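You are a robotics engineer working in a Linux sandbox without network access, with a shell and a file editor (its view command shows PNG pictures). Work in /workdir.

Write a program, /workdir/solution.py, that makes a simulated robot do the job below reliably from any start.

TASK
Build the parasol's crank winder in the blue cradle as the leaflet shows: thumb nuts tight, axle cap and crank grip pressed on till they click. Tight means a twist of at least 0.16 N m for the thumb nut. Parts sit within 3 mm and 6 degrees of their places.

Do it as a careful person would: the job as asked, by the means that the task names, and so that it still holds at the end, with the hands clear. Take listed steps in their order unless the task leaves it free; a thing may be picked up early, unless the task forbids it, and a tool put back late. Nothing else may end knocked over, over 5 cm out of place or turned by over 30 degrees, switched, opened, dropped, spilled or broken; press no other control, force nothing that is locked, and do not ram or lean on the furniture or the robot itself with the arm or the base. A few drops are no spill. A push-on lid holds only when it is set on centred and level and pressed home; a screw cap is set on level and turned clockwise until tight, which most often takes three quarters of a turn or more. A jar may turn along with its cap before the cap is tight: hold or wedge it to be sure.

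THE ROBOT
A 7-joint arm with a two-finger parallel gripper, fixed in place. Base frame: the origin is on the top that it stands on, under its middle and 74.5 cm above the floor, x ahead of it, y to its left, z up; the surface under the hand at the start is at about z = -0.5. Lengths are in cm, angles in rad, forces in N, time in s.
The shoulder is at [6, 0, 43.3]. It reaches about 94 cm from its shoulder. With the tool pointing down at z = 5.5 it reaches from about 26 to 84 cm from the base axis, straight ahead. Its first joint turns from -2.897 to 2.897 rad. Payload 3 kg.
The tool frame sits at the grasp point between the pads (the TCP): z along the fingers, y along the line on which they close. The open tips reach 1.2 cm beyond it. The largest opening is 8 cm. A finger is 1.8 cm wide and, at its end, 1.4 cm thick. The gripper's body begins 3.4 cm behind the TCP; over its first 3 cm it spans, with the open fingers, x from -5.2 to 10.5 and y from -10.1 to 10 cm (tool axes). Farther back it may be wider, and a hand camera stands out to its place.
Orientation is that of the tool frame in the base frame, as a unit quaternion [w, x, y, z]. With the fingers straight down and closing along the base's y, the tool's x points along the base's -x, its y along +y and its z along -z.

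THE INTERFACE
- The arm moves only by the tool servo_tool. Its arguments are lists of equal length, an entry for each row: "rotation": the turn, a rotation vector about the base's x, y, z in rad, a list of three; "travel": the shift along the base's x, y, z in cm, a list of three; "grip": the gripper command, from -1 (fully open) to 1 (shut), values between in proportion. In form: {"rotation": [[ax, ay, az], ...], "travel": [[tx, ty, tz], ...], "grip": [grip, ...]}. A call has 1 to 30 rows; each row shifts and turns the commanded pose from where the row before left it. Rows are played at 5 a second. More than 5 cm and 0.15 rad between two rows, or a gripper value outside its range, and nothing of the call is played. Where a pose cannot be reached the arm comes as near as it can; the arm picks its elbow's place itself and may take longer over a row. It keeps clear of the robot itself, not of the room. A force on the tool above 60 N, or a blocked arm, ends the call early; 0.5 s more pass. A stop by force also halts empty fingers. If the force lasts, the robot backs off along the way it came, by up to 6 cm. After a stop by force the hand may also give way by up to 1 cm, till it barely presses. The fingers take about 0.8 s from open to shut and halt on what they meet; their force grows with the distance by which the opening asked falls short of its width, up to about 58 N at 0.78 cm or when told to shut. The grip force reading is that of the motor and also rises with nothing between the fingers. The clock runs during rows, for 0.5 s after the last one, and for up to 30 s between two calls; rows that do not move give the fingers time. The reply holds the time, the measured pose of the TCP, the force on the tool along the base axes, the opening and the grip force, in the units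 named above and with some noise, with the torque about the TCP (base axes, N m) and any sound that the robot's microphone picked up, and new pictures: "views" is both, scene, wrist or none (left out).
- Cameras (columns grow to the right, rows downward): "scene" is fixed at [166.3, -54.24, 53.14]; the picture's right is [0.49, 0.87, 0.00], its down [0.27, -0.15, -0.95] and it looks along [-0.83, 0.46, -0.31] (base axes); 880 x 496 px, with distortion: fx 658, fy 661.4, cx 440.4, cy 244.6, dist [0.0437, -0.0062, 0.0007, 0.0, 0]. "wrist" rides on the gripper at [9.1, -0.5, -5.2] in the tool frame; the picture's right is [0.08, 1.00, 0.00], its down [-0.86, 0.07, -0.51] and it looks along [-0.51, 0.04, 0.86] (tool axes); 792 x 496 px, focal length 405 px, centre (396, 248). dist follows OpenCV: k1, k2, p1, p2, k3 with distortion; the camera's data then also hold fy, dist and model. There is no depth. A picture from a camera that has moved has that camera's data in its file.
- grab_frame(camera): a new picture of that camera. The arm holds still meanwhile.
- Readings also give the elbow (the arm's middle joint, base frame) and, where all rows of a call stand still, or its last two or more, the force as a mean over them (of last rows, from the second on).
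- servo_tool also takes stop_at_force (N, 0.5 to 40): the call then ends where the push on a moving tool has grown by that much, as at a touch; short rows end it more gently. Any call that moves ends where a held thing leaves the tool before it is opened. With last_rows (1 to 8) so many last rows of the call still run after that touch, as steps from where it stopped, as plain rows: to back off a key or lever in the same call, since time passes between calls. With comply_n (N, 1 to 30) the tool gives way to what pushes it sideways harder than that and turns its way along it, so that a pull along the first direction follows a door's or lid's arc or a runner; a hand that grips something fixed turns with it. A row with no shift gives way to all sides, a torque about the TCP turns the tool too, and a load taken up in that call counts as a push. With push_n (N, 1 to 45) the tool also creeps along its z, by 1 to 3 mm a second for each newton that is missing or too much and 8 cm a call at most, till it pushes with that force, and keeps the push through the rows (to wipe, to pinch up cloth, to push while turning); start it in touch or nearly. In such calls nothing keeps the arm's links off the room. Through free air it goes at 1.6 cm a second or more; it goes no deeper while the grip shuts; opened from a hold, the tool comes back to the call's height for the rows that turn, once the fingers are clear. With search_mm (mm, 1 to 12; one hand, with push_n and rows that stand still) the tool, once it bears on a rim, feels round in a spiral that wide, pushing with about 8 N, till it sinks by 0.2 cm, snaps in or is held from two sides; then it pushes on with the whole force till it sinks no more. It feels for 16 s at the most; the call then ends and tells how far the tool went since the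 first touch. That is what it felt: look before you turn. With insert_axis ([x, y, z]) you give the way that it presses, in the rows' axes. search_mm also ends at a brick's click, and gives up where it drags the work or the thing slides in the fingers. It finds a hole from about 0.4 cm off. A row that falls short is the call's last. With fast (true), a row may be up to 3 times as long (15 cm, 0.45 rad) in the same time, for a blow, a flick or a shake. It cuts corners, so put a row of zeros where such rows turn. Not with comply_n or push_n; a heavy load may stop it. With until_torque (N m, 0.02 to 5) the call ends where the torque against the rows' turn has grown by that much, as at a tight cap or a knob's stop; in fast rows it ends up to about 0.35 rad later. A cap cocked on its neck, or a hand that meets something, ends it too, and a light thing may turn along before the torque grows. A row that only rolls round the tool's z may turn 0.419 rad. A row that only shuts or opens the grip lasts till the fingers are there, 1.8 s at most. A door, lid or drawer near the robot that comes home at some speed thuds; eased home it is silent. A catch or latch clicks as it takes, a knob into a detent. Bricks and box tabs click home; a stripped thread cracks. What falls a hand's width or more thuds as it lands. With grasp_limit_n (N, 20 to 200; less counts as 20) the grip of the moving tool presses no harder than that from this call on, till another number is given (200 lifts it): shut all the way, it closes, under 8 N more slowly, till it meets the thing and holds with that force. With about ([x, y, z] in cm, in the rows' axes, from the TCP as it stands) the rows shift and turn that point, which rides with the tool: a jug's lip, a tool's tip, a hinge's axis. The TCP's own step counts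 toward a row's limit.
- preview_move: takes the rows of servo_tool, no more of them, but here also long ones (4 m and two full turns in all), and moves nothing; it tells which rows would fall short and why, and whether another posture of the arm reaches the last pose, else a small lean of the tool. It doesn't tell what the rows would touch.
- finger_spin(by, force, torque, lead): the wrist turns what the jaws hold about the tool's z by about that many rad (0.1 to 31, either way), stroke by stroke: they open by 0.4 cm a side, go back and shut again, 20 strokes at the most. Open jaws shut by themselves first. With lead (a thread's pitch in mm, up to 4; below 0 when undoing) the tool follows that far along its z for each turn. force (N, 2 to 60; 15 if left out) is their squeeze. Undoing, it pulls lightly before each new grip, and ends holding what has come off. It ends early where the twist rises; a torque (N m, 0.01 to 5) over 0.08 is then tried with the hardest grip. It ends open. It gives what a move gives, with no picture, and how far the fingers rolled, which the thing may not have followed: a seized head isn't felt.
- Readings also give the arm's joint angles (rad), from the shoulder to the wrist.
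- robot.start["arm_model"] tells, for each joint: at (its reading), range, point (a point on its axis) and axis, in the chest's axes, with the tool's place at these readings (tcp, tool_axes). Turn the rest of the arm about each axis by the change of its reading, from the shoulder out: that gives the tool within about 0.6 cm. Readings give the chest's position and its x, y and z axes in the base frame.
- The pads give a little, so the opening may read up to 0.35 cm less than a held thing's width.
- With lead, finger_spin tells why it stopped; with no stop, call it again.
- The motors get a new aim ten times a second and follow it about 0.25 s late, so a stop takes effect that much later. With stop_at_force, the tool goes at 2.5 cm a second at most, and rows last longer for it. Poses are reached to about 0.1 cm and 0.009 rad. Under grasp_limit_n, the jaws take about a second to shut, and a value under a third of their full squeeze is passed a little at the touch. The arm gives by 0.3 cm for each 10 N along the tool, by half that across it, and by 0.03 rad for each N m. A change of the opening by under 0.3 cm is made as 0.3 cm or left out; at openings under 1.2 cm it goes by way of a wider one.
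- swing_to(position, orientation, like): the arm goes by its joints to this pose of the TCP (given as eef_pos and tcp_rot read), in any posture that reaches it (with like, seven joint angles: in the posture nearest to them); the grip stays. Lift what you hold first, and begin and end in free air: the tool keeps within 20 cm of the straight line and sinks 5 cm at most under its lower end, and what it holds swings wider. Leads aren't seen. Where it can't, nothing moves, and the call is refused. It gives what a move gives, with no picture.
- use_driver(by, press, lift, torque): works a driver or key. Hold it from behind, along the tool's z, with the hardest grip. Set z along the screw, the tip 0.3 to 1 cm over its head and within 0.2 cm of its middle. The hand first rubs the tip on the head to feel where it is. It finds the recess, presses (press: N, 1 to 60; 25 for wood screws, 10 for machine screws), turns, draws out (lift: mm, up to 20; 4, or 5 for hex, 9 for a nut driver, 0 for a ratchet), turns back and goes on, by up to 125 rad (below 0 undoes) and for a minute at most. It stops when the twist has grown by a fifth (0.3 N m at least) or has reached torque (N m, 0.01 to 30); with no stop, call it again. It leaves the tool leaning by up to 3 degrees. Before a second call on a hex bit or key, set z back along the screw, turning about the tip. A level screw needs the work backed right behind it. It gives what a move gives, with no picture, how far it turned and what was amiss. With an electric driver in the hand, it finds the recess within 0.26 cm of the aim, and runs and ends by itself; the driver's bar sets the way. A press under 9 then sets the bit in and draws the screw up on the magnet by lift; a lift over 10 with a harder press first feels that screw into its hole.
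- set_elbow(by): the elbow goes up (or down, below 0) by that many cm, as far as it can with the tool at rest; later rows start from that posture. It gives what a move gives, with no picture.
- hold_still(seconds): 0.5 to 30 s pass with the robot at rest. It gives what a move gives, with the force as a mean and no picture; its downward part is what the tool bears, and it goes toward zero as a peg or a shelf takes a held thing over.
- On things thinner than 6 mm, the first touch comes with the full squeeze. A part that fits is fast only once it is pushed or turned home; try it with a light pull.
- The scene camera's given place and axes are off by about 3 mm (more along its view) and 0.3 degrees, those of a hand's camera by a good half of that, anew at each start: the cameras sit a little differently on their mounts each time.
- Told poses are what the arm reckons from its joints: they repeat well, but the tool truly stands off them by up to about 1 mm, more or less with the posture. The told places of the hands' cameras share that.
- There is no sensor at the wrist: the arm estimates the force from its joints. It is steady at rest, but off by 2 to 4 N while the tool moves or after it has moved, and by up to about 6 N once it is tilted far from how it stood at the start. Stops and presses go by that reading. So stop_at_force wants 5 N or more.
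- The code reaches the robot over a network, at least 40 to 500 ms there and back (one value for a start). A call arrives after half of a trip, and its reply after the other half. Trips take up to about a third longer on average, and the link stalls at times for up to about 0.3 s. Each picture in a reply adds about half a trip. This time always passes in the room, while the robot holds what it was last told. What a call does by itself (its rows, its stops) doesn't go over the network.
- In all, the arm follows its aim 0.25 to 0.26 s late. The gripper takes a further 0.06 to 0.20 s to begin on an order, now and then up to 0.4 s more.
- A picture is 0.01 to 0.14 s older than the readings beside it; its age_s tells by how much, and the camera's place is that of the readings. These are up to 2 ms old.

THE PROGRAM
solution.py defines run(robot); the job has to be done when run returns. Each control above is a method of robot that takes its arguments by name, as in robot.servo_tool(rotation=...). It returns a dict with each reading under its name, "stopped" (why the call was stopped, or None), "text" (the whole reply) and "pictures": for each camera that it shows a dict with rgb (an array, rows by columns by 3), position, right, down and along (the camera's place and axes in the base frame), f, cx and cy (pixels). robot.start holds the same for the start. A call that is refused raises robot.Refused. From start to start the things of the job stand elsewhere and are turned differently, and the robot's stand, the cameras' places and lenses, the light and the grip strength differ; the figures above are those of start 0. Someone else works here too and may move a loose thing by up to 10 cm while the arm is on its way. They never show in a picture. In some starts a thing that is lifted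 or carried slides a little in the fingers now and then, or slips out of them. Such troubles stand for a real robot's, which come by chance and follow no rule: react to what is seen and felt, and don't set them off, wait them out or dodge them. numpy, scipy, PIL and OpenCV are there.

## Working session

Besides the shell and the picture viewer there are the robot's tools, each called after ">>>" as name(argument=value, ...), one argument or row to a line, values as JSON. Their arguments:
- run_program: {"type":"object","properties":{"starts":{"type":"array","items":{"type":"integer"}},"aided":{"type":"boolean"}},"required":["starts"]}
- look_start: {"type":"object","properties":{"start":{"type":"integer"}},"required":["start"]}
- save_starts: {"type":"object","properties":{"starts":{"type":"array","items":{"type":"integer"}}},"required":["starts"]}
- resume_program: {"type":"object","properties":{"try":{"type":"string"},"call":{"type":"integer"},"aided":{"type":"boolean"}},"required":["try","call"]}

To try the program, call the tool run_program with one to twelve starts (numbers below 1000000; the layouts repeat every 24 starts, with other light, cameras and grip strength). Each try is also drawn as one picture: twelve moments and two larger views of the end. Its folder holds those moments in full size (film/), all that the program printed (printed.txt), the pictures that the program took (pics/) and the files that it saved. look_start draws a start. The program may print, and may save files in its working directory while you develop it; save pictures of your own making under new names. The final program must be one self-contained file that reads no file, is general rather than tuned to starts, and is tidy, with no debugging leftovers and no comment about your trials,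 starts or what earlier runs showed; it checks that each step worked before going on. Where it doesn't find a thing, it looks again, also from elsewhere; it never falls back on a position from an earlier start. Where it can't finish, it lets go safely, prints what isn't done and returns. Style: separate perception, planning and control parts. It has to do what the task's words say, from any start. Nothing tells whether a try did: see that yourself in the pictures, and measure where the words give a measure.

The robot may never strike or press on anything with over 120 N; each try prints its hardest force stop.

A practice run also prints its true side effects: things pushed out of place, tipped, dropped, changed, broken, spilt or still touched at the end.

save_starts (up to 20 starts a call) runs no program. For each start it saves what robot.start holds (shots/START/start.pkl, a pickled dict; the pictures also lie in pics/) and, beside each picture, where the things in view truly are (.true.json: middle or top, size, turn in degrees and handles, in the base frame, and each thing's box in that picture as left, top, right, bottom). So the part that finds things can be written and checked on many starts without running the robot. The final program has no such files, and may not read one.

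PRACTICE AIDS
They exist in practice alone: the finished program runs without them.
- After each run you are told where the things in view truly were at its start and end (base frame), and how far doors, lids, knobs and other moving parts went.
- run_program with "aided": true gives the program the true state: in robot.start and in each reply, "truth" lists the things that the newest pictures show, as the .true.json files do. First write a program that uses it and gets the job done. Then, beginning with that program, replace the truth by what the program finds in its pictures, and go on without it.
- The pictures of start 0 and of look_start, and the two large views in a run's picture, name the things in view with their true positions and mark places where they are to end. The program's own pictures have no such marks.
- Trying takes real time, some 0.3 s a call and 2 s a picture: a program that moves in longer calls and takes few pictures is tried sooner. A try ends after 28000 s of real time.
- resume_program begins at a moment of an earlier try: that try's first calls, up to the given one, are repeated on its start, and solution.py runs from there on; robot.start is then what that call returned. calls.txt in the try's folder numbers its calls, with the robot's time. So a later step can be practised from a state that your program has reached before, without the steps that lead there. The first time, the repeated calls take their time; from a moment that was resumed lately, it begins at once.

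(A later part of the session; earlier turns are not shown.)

```bash
cd /workdir && ls && ls src dev && wc -l src/* dev/*.py && cat src/a_geometry.py
```

```text
dev
pics
runs
shots
solution.py
src
start0
view
dev:
base0.py
build.py
crops.py
d1.py
d2.py
d3.py
d4.py
d5.py
d6.py
d7.py
dims.py
layouts.pkl
lib.py
mont.py
params.py
rec.py
rect.py
stats.py

src:
a_geometry.py
b_parts.py
c_fit.py
d_find.py
e_plan.py
g_control.py
  217 src/a_geometry.py
   95 src/b_parts.py
  236 src/c_fit.py
   25 src/d_find.py
  203 src/e_plan.py
   79 src/g_control.py
   33 dev/base0.py
    6 dev/build.py
   16 dev/crops.py
   12 dev/d1.py
   20 dev/d2.py
   20 dev/d3.py
   39 dev/d4.py
   16 dev/d5.py
   20 dev/d6.py
   23 dev/d7.py
   30 dev/dims.py
   21 dev/lib.py
   12 dev/mont.py
   56 dev/params.py
   32 dev/rec.py
   17 dev/rect.py
   12 dev/stats.py
 1240 total
"""Builds the parasol's crank winder in the blue cradle, step by step as the leaflet shows.

The file has five parts: geometry and part drawings, perception, planning, control, and the job.
Lengths are in cm, angles in rad, forces in N.
"""
import itertools
from functools import cached_property

import cv2
import numpy as np
from scipy import ndimage
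from scipy.spatial.transform import Rotation

# ======================================================================================
# Geometry
# ======================================================================================

DEG = np.pi / 180
X_AXIS, Y_AXIS, UP = np.eye(3)


def unit(v):
    v = np.asarray(v, float)
    return v / np.maximum(np.linalg.norm(v, axis=-1, keepdims=True), 1e-12)


def wrap(angle, period=2 * np.pi):
    return (angle + period / 2) % period - period / 2


def rotation(vector):
    return Rotation.from_rotvec(np.array(vector, float)).as_matrix()


def rotation_vector(matrix):
    return Rotation.from_matrix(matrix).as_rotvec()


def heading(angle):
    return np.array([np.cos(angle), np.sin(angle), 0.0])


def angle_between(a, b):
    return float(np.arccos(np.clip(unit(a) @ unit(b), -1, 1)))


def flat_distance(a, b):
    return float(np.hypot(a[0] - b[0], a[1] - b[1]))


class Pose:
    """A rigid transform; `a @ b` chains two, `a(points)` maps points."""

    def __init__(self, R=None, t=(0, 0, 0)):
        self.R = np.eye(3) if R is None else np.array(R, float)
        self.t = np.array(t, float)

    @staticmethod
    def at(x=0.0, y=0.0, z=0.0, yaw=0.0):
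        return Pose(rotation(UP * yaw), (x, y, z))

    def __matmul__(self, other):
        return Pose(self.R @ other.R, self.R @ other.t + self.t)

    def __call__(self, points):
        return np.asarray(points, float) @ self.R.T + self.t

    @property
    def inv(self):
        return Pose(self.R.T, -self.R.T @ self.t)

    @property
    def axis(self):
        return self.R[:, 2]

    @property
    def yaw(self):
        return float(np.arctan2(self.R[1, 0] - self.R[0, 1], self.R[0, 0] + self.R[1, 1]))

    def shifted(self, by):
        return Pose(self.R, self.t + by)

    def turned(self, vector, about=None):
        turn = rotation(vector)
        about = self.t if about is None else np.asarray(about, float)
        return Pose(turn @ self.R, about + turn @ (self.t - about))

    def step_to(self, other):
        """The shift and the turn (a rotation vector) that lead to the other pose."""
        return other.t - self.t, rotation_vector(other.R @ self.R.T)


def ring(radius, sides=48, at=(0, 0)):
    angles = (np.arange(sides) + 0.5) * 2 * np.pi / sides
    return np.c_[np.cos(angles), np.sin(angles)] * radius + at


def rectangle(x0, x1, y0, y1):
    return np.array([(x0, y0), (x1, y0), (x1, y1), (x0, y1)], float)


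class Solid:
    """Counter-clockwise outlines at rising heights, joined into a body or a hole."""

    def __init__(self, layers, hole=False):
        self.rings = np.array([np.c_[outline, np.full(len(outline), z)] for outline, z in layers])
        self.hole = hole

    def edges(self):
        """Each edge as its two ends and the normals of its two faces."""
        rings, ahead = self.rings, np.roll(self.rings, -1, axis=1)
        walls = unit(np.cross(ahead[1:] - rings[:-1], rings[1:] - ahead[:-1]))
        walls = -walls if self.hole else walls
        cap = np.broadcast_to(UP, walls[:1].shape)
        faces = np.concatenate([-cap, walls, cap])
        level = np.stack([rings, ahead, faces[:-1], faces[1:]], axis=2)
        upright = np.stack([rings[:-1], rings[1:], np.roll(walls, 1, axis=1), walls], axis=2)
        return np.concatenate([level.reshape(-1, 4, 3), upright.reshape(-1, 4, 3)])

    def outline_at(self, z):
        heights = self.rings[:, 0, 2]
        if not heights[0] <= z < heights[-1]:
            return None
        k = np.searchsorted(heights, z, side="right") - 1
        share = (z - heights[k]) / (heights[k + 1] - heights[k])
        return (self.rings[k] * (1 - share) + self.rings[k + 1] * share)[:, :2]


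def lathe(profile, at=(0, 0), **kind):
    return Solid([(ring(r, at=at), z) for r, z in profile], **kind)


def hexagon(profile, **kind):
    return Solid([(ring(flats / np.sqrt(3), 6), z) for flats, z in profile], **kind)


def prism(outline, z0, z1, **kind):
    return Solid([(np.array(outline, float), z) for z in (z0, z1)], **kind)


class Shape:
    """The drawing of a thing: its edges, for matching to pictures, and its volume, for hiding."""

    def __init__(self, *solids, folds=1, paint=None, cell=0.05):
        self.solids = solids
        self.paint = paint
        self.folds = folds  # how often it looks the same in one turn about z; 0 for round things
        self.cell = cell
        self.edges = np.concatenate([solid.edges() for solid in solids])
        self.sharp = np.einsum("ij,ij->i", self.edges[:, 2], self.edges[:, 3]) < np.cos(25 * DEG)
        self.low, self.high = self.edges[:, 0].min(0), self.edges[:, 0].max(0)
        self.middle = (self.low + self.high) / 2
        self.radius = np.linalg.norm(self.high - self.low) / 2

    @cached_property
    def voxels(self):
        nx, ny, nz = np.ceil((self.high - self.low) / self.cell).astype(int)
        grid = np.zeros((nz, ny, nx), np.uint8)
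        for solid in self.solids:
            for k in range(nz):
                outline = solid.outline_at(self.low[2] + (k + 0.5) * self.cell)
                if outline is not None:
                    corners = np.round(((outline - self.low[:2]) / self.cell - 0.5) * 16)
                    cv2.fillPoly(grid[k], [corners.astype(np.int32)], int(not solid.hole), shift=4)
        return ndimage.binary_erosion(grid.transpose(2, 1, 0))

    def contour(self, eye, spacing):
        """Samples (edge numbers, shares along them) of the edges that face an eye."""
        start, end = self.edges[:, 0], self.edges[:, 1]
        sight = unit(eye - (start + end) / 2)
        facing = np.einsum("ikj,ij->ik", self.edges[:, 2:], sight) > 0
        shown = np.flatnonzero(np.where(self.sharp, facing.any(1), facing[:, 0] != facing[:, 1]))
        lengths = np.linalg.norm(np.cross((end - start)[shown], sight[shown]), axis=1) + 1e-9
        ends = np.cumsum(lengths)
        marks = np.arange(spacing / 2, ends[-1], spacing)
        k = np.searchsorted(ends, marks)
        return shown[k], 1 - (ends[k] - marks) / lengths[k]

    def hides(self, points, eye):
        """Which of the points this shape hides from an eye."""
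        rays = unit(eye - points)
        rays[np.abs(rays) < 1e-9] = 1e-9
        a, b = (self.low - points) / rays, (self.high - points) / rays
        enter = np.maximum(np.minimum(a, b).max(1), self.cell)
        leave = np.maximum(a, b).min(1)
        hidden = np.zeros(len(points), bool)
        hit = np.flatnonzero(leave > enter)
        if len(hit):
            steps = enter[hit, None] + (leave - enter)[hit, None] * np.linspace(0, 1, 40) ** 1.5
            samples = points[hit, None] + rays[hit, None] * steps[..., None]
            cells = np.clip(((samples - self.low) / self.cell).astype(int), 0, np.array(self.voxels.shape) - 1)
            hidden[hit] = self.voxels[cells[..., 0], cells[..., 1], cells[..., 2]].any(1)
        return hidden


class Body:
    """A shape at a pose and a size."""

    def __init__(self, shape, pose, scale=1.0):
        self.shape, self.pose, self.scale = shape, pose, scale

    def __call__(self, points):
        return self.pose(np.asarray(points, float) * self.scale)

    def local(self, points):
        return (np.asarray(points) - self.pose.t) @ self.pose.R / self.scale

    def moved_to(self, pose):
        return Body(self.shape, pose, self.scale)

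    @property
    def middle(self):
        return self(self.shape.middle)

    @property
    def radius(self):
        return self.shape.radius * self.scale
```

```bash
cd /workdir && cat src/b_parts.py src/c_fit.py src/d_find.py
```

```text
# ======================================================================================
# Drawings of the parts, at nominal size; each stands on z = 0 as it does in the winder
# ======================================================================================

PLATE_TOP = 0.8
AXLE_AT, PAWL_AT, STUDS_AT = (-0.6, 0.0), (3.0, 0.9), ((-5.6, 0.0), (5.6, 0.0))
CRANK_THROW = 5.2


def arc(radius, start, end, at=(0, 0), count=36):
    angles = np.linspace(start, end, count)
    return np.c_[np.cos(angles), np.sin(angles)] * radius + at


def bore(radius, mouth, z0, z1, at=(0, 0)):
    return lathe([(radius, z0), (radius, z1 - mouth + radius), (mouth, z1)], at, hole=True)


def pin(radius, z0, z1, at=(0, 0)):
    return lathe([(radius, z0), (radius, z1 - 0.1), (radius - 0.1, z1)], at)


def hex_hole(height):
    return hexagon([(1.11, 0), (1.11, height)], hole=True)


def cradle_stop(x0, x1, y0, y1, ramp):
    """A block whose inner side slopes back by `ramp` (x, y) toward its top."""
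    foot, top = rectangle(x0, x1, y0, y1), rectangle(x0 + ramp[0], x1, y0 + ramp[1], y1)
    return [Solid([(side * foot, PLATE_TOP), (side * foot, 1.5), (side * top, 1.9)]) for side in (1, -1)]


def leaflet_panel(x0, x1, up0, up1):
    """A rectangle printed on the leaflet, given across and up its leaning face."""
    return Solid([(rectangle(x0, x1, y, y + 0.4), 0.1 + up * np.cos(LEAFLET_LEAN))
                  for up in (up0, up1) for y in [up * np.sin(LEAFLET_LEAN) - 0.05]])


def finger_tip(y0, y1):
    corner = [(0.365 + 0.5 * np.cos(a), 0.66 + 0.5 * np.sin(a)) for a in np.arange(5) * 20 * DEG]
    return Solid([(rectangle(-x, x, y0, y1), z) for x, z in [(0.865, -0.6), *corner]])


CRADLE = Shape(
    prism(rectangle(-9.6, 9.6, -5.6, 5.6), 0, PLATE_TOP),
    *cradle_stop(3.9, 5.7, 2.85, 3.65, (0, 0.3)), *cradle_stop(-5.7, -3.9, 2.85, 3.65, (0, 0.3)),
    *cradle_stop(6.85, 7.65, -1.4, 1.4, (0.3, 0)),
    *[lathe([(0.4, PLATE_TOP), (0.36, PLATE_TOP + 0.06)], (x, y)) for x in (-8.7, 8.7) for y in (-4.7, 4.7)],
    folds=2, paint="blue")
CASE = Shape(
    prism(rectangle(-6.8, 6.8, -2.8, 2.8), 0, 1.3), prism(rectangle(-6.49, 6.49, -2.49, 2.49), 0.52, 1.3, hole=True),
    lathe([(1.35, 0.52), (1.35, 1.33)], AXLE_AT), bore(0.925, 1.045, 0.52, 1.33, AXLE_AT),
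    *[lathe([(0.555, 0.52), (0.555, 5.0)], at) for at in STUDS_AT], *[pin(0.295, 5.0, 6.5, at) for at in STUDS_AT],
    prism(rectangle(2.12, 4.09, -1.1, 1.79), 0.52, 3.53), pin(0.295, 3.53, 4.68, PAWL_AT),
    *[lathe([(0.17, 3.53), (0.17, 4.1)], (x, -0.7)) for x in (2.4, 3.6)],
    paint="green")
HOOD = Shape(
    prism(rectangle(-6.8, 6.8, -2.8, 2.8), 0, 4.0), lathe([(1.395, 4.0), (1.395, 4.9)], AXLE_AT),
    bore(0.92, 1.04, 0, 4.9, AXLE_AT), *[lathe([(0.39, 0), (0.39, 4.0)], at, hole=True) for at in STUDS_AT],
    prism([(1.5, -0.28), (2.85, -0.28), (2.85, -0.91), (4.1, 0), (2.85, 0.91), (2.85, 0.28), (1.5, 0.28)], 3.5, 4.01),
    paint="green")
BUSH = Shape(
    lathe([(0.78, 0), (0.9, 0.12), (0.9, 0.8), (1.25, 0.8), (1.25, 1.4)]), bore(0.635, 0.735, 0, 1.4),
    folds=0, paint="brass")
AXLE = Shape(hexagon([(1.04, 0), (1.04, 7.1)]), pin(0.4, 7.1, 8.2), folds=6, paint="steel")
BLOCK = Shape(
    prism(rectangle(-3, 3, -2.5, 2.5), 0, 2.6), lathe([(0.68, 0.4), (0.68, 2.6)], hole=True), folds=2, paint="wood")
SPOOL = Shape(
    lathe([(2.0, 0), (2.0, 0.25), (1.85, 0.25), (1.85, 1.35), (2.0, 1.35), (2.0, 1.6)]), hex_hole(1.6),
    folds=6, paint="black")
RATCHET = Shape(
    prism([radius * heading(k * 30 * DEG)[:2] for k in range(12) for radius in (1.75, 1.45)], 0, 0.7),
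    lathe([(1.1, 0.7), (1.1, 1.3)]), hex_hole(1.3), folds=6, paint="cream")
PAWL = Shape(
    prism(np.r_[arc(0.76, -1.2, np.pi + 1.2), [(-0.275, -1.99), (0.275, -1.99)]], 0, 1.1),
    prism([(-1.84, 0.09), (-1.84, -0.09), (-0.6, -0.43), (-0.6, 0.43)], 0, 0.68), bore(0.325, 0.45, 0, 1.1),
    paint="red")
NUT = Shape(lathe([(1.11, 0.05), (1.11, 1.23), (1.04, 1.3)]), bore(0.33, 0.455, 0, 1.3), folds=0, paint="black")
CRANK = Shape(
    prism(np.r_[arc(1.255, 0.66, 2 * np.pi - 0.66), arc(0.7, -np.pi / 2, np.pi / 2, (5.23, 0), 12)], 0, 1.0),
    pin(0.35, 1.0, 2.8, (CRANK_THROW, 0)), hex_hole(1.0), paint="steel")
CAP = Shape(lathe([(1.0, 0), (1.0, 1.17), (0.7, 1.5)]), folds=0, paint="red")
GRIP = Shape(
    lathe([(0.79, 0), (0.89, 0.1), (0.915, 1.75), (1.19, 2.65), (1.19, 3.1), (0.79, 3.5)]),
    lathe([(0.48, 0), (0.36, 0.12), (0.36, 1.9)], hole=True), folds=0, paint="black")

LEAFLET_LEAN = 32 * DEG
LEAFLET = Shape(
    Solid([(rectangle(-20, 20, y, y + 1.0), 0.1 + up * np.cos(LEAFLET_LEAN))
           for up in np.linspace(0, 29.7, 31) for y in [up * np.sin(LEAFLET_LEAN)]]),
    leaflet_panel(7.9, 18.6, 1.4, 7.4), cell=0.2, paint="white")

FINGER = Shape(
    finger_tip(-0.03, 0.895), finger_tip(0.895, 1.38),
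    Solid([(rectangle(-1.13, 1.13, 1.78, 2.55), -2.6), (rectangle(-0.83, 0.83, 0.79, 1.54), -0.6)]))
# ======================================================================================
# Perception: matching drawings to pictures
# ======================================================================================


class Mount:
    """How a camera truly sits, against its told pose."""

    def __init__(self):
        self.error = Pose()


class View:
    """A picture, its camera, and the bodies (such as fingers) known to stand in it."""

    DIRECTIONS = 12

    def __init__(self, picture, mount, tool=None, blockers=()):
        self.rgb = np.ascontiguousarray(picture["rgb"], np.uint8)
        axes = np.column_stack([picture[name] for name in ("right", "down", "along")])
        self.told = Pose(Rotation.from_matrix(axes).as_matrix(), picture["position"])
        self.focal = np.array([picture["f"], picture.get("fy", picture["f"])], float)
        self.centre = np.array([picture["cx"], picture["cy"]], float) - 0.5
        self.distortion = np.array(picture.get("dist", (0, 0)), float)[:2]
        self.size = np.array(self.rgb.shape[1::-1])
        self.mount, self.tool, self.blockers = mount, tool, list(blockers)
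        self._edge_maps = {}

    @property
    def pose(self):
        return self.told @ self.mount.error

    def to_camera(self, points):
        pose = self.pose
        return (np.asarray(points, float) - pose.t) @ pose.R

    def project(self, points):
        seen = self.to_camera(points)
        flat = np.clip(seen[..., :2] / np.maximum(seen[..., 2:], 1e-3), -2, 2)
        r2 = (flat ** 2).sum(-1, keepdims=True)
        return flat * (1 + r2 * (self.distortion[0] + np.minimum(r2, 1) * self.distortion[1])) * self.focal + self.centre

    def at_height(self, pixels, z):
        """Where the rays through these pixels come down to a height."""
        flat = (np.asarray(pixels, float) - self.centre) / self.focal
        r2 = (flat ** 2).sum(-1, keepdims=True)
        flat = flat / (1 + r2 * (self.distortion[0] + r2 * self.distortion[1]))
        pose = self.pose
        rays = np.concatenate([flat, np.ones_like(r2)], -1) @ pose.R.T
        return pose.t + rays * (z - pose.t[2]) / np.minimum(rays[..., 2:], -1e-3)

    def frames(self, pixels, margin=4):
        return ((pixels >= margin) & (pixels <= self.size - 1 - margin)).all(-1)

    def pixel_size(self, point):
        return max(self.to_camera(point)[2], 3.0) / self.focal[0]

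    def shows(self, points, bodies=()):
        """Which points are in the picture and not hidden."""
        points, eye = np.atleast_2d(points), self.pose.t
        shown = self.frames(self.project(points))
        rays = unit(points - eye)
        for body in [*bodies, *self.blockers]:
            offset = body.middle - eye
            near = np.flatnonzero(shown & (offset @ offset - (rays @ offset) ** 2 < body.radius ** 2))
            if len(near):
                shown[near] = ~body.shape.hides(body.local(points[near]), body.local(eye))
        return shown

    @cached_property
    def gradients(self):
        """Colour slopes along columns and rows, in units of the picture's grain."""
        mix = np.array([[0.33, 0.45, 0.22], [0.5, -0.5, 0], [0.22, 0.22, -0.44]], np.float32)
        image = cv2.GaussianBlur(cv2.transform(np.log(self.rgb + np.float32(30)), mix), (0, 0), 0.8)
        across = cv2.Scharr(image, cv2.CV_32F, 1, 0) / 32
        down = cv2.Scharr(image, cv2.CV_32F, 0, 1) / 32
        grain = max(1.5 * float(np.median(np.linalg.norm(across[::3, ::3], axis=2))), 0.002)
        return across / grain, down / grain

    def edge_maps(self, slack):
        """For each direction, how sure an edge lies within `slack` pixels (0 to 255)."""
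        if slack not in self._edge_maps:
            across, down = self.gradients
            xx, xy, yy = (np.einsum("ijk,ijk->ij", a, b) for a, b in ((across, across), (across, down), (down, down)))
            xx, xy, yy = (cv2.GaussianBlur(a, (0, 0), 0.7) for a in (xx, xy, yy))
            strength = np.sqrt(np.sqrt((xx - yy) ** 2 + 4 * xy ** 2))
            ridge = np.maximum(strength - cv2.blur(strength, (9, 9)) * 0.7, 0)
            sure = ridge ** 2 / (ridge ** 2 + 2.0 ** 2)
            direction = np.round(np.arctan2(2 * xy, xx - yy) / (2 * np.pi) * 256).astype(int).astype(np.uint8)
            maps = []
            for k in range(self.DIRECTIONS):
                off = wrap((np.arange(256) / 256 - k / self.DIRECTIONS) * np.pi, np.pi)
                layer = sure * cv2.LUT(direction, (255 * np.exp(-0.5 * (off / (15 * DEG)) ** 2)).astype(np.float32))
                disc = cv2.getStructuringElement(cv2.MORPH_ELLIPSE, (2 * slack + 1,) * 2)
                maps.append(cv2.GaussianBlur(cv2.dilate(layer.astype(np.uint8), disc), (0, 0), 0.5 * slack + 0.2))
            self._edge_maps[slack] = np.array(maps)
        return self._edge_maps[slack]


class Contour:
    """The points of a body's edges that a view should show."""

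    def __init__(self, body, view, others=(), spacing=2.5):
        self.view = view
        self.edge, self.share = body.shape.contour(
            body.local(view.pose.t), spacing * view.pixel_size(body.middle) / body.scale)
        start, end = body.shape.edges[self.edge, 0], body.shape.edges[self.edge, 1]
        points = start + (end - start) * self.share[:, None]
        shown = view.shows(body(points), [body, *others]) if len(points) else np.zeros(0, bool)
        self.edge, self.share, self.points = self.edge[shown], self.share[shown], points[shown]
        self.pixels = view.project(body(self.points))
        self.tangents = unit(view.project(body(self.points + 0.01 * unit(end - start)[shown])) - self.pixels)
        self.normals = self.tangents[:, ::-1] * (1, -1)

    def __len__(self):
        return len(self.points)

    def find_edges(self, reach):
        """The picture's strongest edges across the contour: their offsets in pixels, and strengths."""
        steps = np.arange(-reach, reach + 0.01, 0.5)
        line = self.pixels[:, None] + self.normals[:, None] * steps[:, None]
        across, down = (
            sum(cv2.remap(slopes, (line + self.tangents[:, None] * side).astype(np.float32), None, cv2.INTER_CUBIC)
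                for side in (-1.2, 0, 1.2)) / 3
            for slopes in self.view.gradients)

        def slope(way):
            return np.linalg.norm(across * way[:, None, :1] + down * way[:, None, 1:], axis=2)

        strength = slope(self.normals)
        before, here, after = strength[:, :-2], strength[:, 1:-1], strength[:, 2:]
        peak = (here > before) & (here >= after) & (here > 2 * slope(self.tangents)[:, 1:-1])
        offsets = steps[1:-1] + 0.25 * (before - after) / np.minimum(before - 2 * here + after, -1e-9)
        best = np.argsort(-here * peak, axis=1)[:, :4]
        return np.take_along_axis(offsets * peak, best, 1), np.take_along_axis(here * peak, best, 1)

    def match(self, reach, tolerance):
        """For each point, the offset to its likeliest edge and how much that counts (0 to 1)."""
        offsets, strengths = self.find_edges(reach)
        best = np.argmax(strengths / (1 + (offsets / (1.5 * tolerance)) ** 2) ** 2, axis=1)[:, None]
        offset, strength = (np.take_along_axis(a, best, 1)[:, 0] for a in (offsets, strengths))
        return offset, strength ** 4 / (strength ** 4 + 3.0 ** 4) / (1 + (offset / (2 * tolerance)) ** 2) ** 2

    def pull(self, world_points):
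        """How the offset across the contour grows, in pixels, as each point moves in the base frame."""
        seen = self.view.to_camera(world_points)
        flat = self.normals * self.view.focal / seen[:, 2:]
        return np.c_[flat, -(flat * seen[:, :2]).sum(1) / seen[:, 2]] @ self.view.pose.R.T


def leeway(shift=1.0, height=0.03, tilt=0.0, turn=0.3, size=0.0):
    """How far a fit may expect a body to be off: shifts, turns and size, as standard deviations."""
    return np.maximum([shift, shift, height, tilt, tilt, turn, size], 1e-5)


class Fit:
    """A body's pose refined until its edges lie on those of the pictures.

    With `mount`, the error of that camera's seat is refined along with it; the views must then be
    from well-spread tool poses, each of which may be a little off by itself.
    """

    PIXEL_NOISE = 1.5
    MOUNT_LEEWAY = np.repeat([0.2, 0.2 * DEG], 3)
    POSTURE_LEEWAY = 0.015

    def __init__(self, body, views, freedom, others=(), mount=None, axes=None, tolerances=(3, 2, 1.2, 0.8, 0.6, 0.6)):
        self.body, self.views, self.others, self.mount = body, views, others, mount
        self.axes = np.eye(3) if axes is None else axes
        spread = np.array(freedom, float)
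        self.moved = np.zeros(7)
        if mount:
            spread = np.r_[spread, self.MOUNT_LEEWAY, np.full(3 * len(views), self.POSTURE_LEEWAY)]
            self.moved = np.r_[self.moved, mount.error.t, rotation_vector(mount.error.R), np.zeros(3 * len(views))]
        for tolerance in tolerances:
            rows, offsets, weights = self._measure(tolerance)
            self.count = len(weights)
            self.support = float(weights.mean()) if self.count else 0.0
            weights = weights / self.PIXEL_NOISE ** 2
            covariance = np.linalg.inv((rows.T * weights) @ rows + np.diag(spread ** -2))
            self._apply(covariance @ ((rows.T * weights) @ offsets - self.moved / spread ** 2))
        self.doubt = np.sqrt(np.diag(covariance))

    def _measure(self, tolerance):
        rows, offsets, weights = [np.zeros((0, len(self.moved)))], [[]], [[]]
        self.matches = []
        for k, view in enumerate(self.views):
            own = slice(13 + 3 * k, 16 + 3 * k)
            body = self.body.moved_to(self.body.pose.shifted(self.moved[own])) if self.mount else self.body
            contour = Contour(body, view, self.others)
            if len(contour) < 5:
                continue
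            offset, weight = contour.match(2 * tolerance + 2, tolerance)
            points = body(contour.points)
            pull, arms = contour.pull(points), points - body.middle
            row = np.zeros((len(contour), len(self.moved)))
            row[:, :7] = np.c_[pull @ self.axes, np.cross(arms, pull) @ self.axes,
                               ((points - body.pose.t) * pull).sum(1)]
            if self.mount:
                seen_pull = pull @ view.pose.R
                row[:, 7:13] = -np.c_[seen_pull, np.cross(view.to_camera(points), seen_pull)]
                row[:, own] = pull
            self.matches.append((contour, offset, weight))
            rows.append(row), offsets.append(offset), weights.append(weight)
        return np.concatenate(rows), np.concatenate(offsets), np.concatenate(weights)

    def _apply(self, step):
        self.moved += step
        pose = self.body.pose.turned(self.axes @ step[3:6], about=self.body.middle).shifted(self.axes @ step[:3])
        self.body = Body(self.body.shape, pose, self.body.scale * (1 + step[6]))
        if self.mount:
            self.mount.error = self.mount.error @ Pose(rotation(step[10:13]), step[7:10])


def sweep(guesses, views, span, others=(), keep=3, slack=2):
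    """Slides each guessed body over the table by up to `span`; gives the best (score, body) pairs."""
    pixel = min(view.pixel_size(guesses[0].middle) for view in views)
    marks = np.arange(-span, span + 1e-9, max(slack * pixel, span / 25))
    shifts = np.array(list(itertools.product(marks - marks.mean(), repeat=2)))
    found = []
    for body in guesses:
        total, count = np.zeros(len(shifts)), 0
        for view in views:
            contour = Contour(body, view, others, spacing=max(2.0, body.radius / view.pixel_size(body.middle) / 9))
            if len(contour) < 8:
                continue
            slide = shifts @ (view.project(body.middle + np.eye(3)[:2]) - view.project(body.middle))
            layer = np.round(np.arctan2(contour.normals[:, 1], contour.normals[:, 0]) / np.pi * View.DIRECTIONS)
            spots = np.round(contour.pixels).astype(int) @ (1, view.size[0])
            spots += layer.astype(int) % View.DIRECTIONS * view.size.prod()
            steps = np.round(slide).astype(int) @ (1, view.size[0])
            total += view.edge_maps(slack).take(spots[:, None] + steps, mode="clip").sum(0)
            count += len(contour)
        best = np.argmax(total)
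        found.append((total[best] / 255 / (count + 5), body.moved_to(body.pose.shifted([*shifts[best], 0]))))
    return sorted(found, key=lambda pair: -pair[0])[:keep]
# ======================================================================================
# Perception: finding things on the table
# ======================================================================================

HUES = {  # hue from, hue to (degrees), least saturation
    "red": (-35, 29, 0.3), "wood": (18, 52, 0.18), "brass": (35, 72, 0.35),
    "green": (95, 165, 0.16), "blue": (-175, -100, 0.2)}


def paint_masks(view):
    """For each paint, how much each pixel looks like it, judged against the grey of the table."""
    colour = np.log(cv2.GaussianBlur(view.rgb, (0, 0), 0.8) + np.float32(8))
    tint = cv2.transform(colour, np.array([[1, -0.5, -0.5], [0, 0.866, -0.866], [1 / 3] * 3], np.float32))
    coarse = np.ascontiguousarray(tint[4::8, 4::8])
    grey = np.zeros(2)
    for reach in (0.35, 0.2, 0.12):
        plain = np.linalg.norm(coarse[..., :2] - grey, axis=2) < reach
        grey = np.median(coarse[plain][:, :2], axis=0) if plain.any() else grey
    chroma = tint[..., :2] - grey.astype(np.float32)
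    hue, saturation = np.arctan2(chroma[..., 1], chroma[..., 0]) / DEG, np.linalg.norm(chroma, axis=2)
    masks = {paint: (hue > low) & (hue < high) & (saturation > least) for paint, (low, high, least) in HUES.items()}
    lightness = tint[..., 2] - cv2.resize(ndimage.median_filter(coarse[..., 2], 13), tuple(view.size))
    masks["black"] = np.clip(-lightness / 0.35 - 0.4, 0, 1) * (saturation < 0.2)
    masks["cream"] = masks["steel"] = np.clip(view.edge_maps(2).max(0) / 200, 0, 1) * (saturation < 0.25)
    return {paint: (255 * mask).astype(np.uint8) for paint, mask in masks.items()}
```

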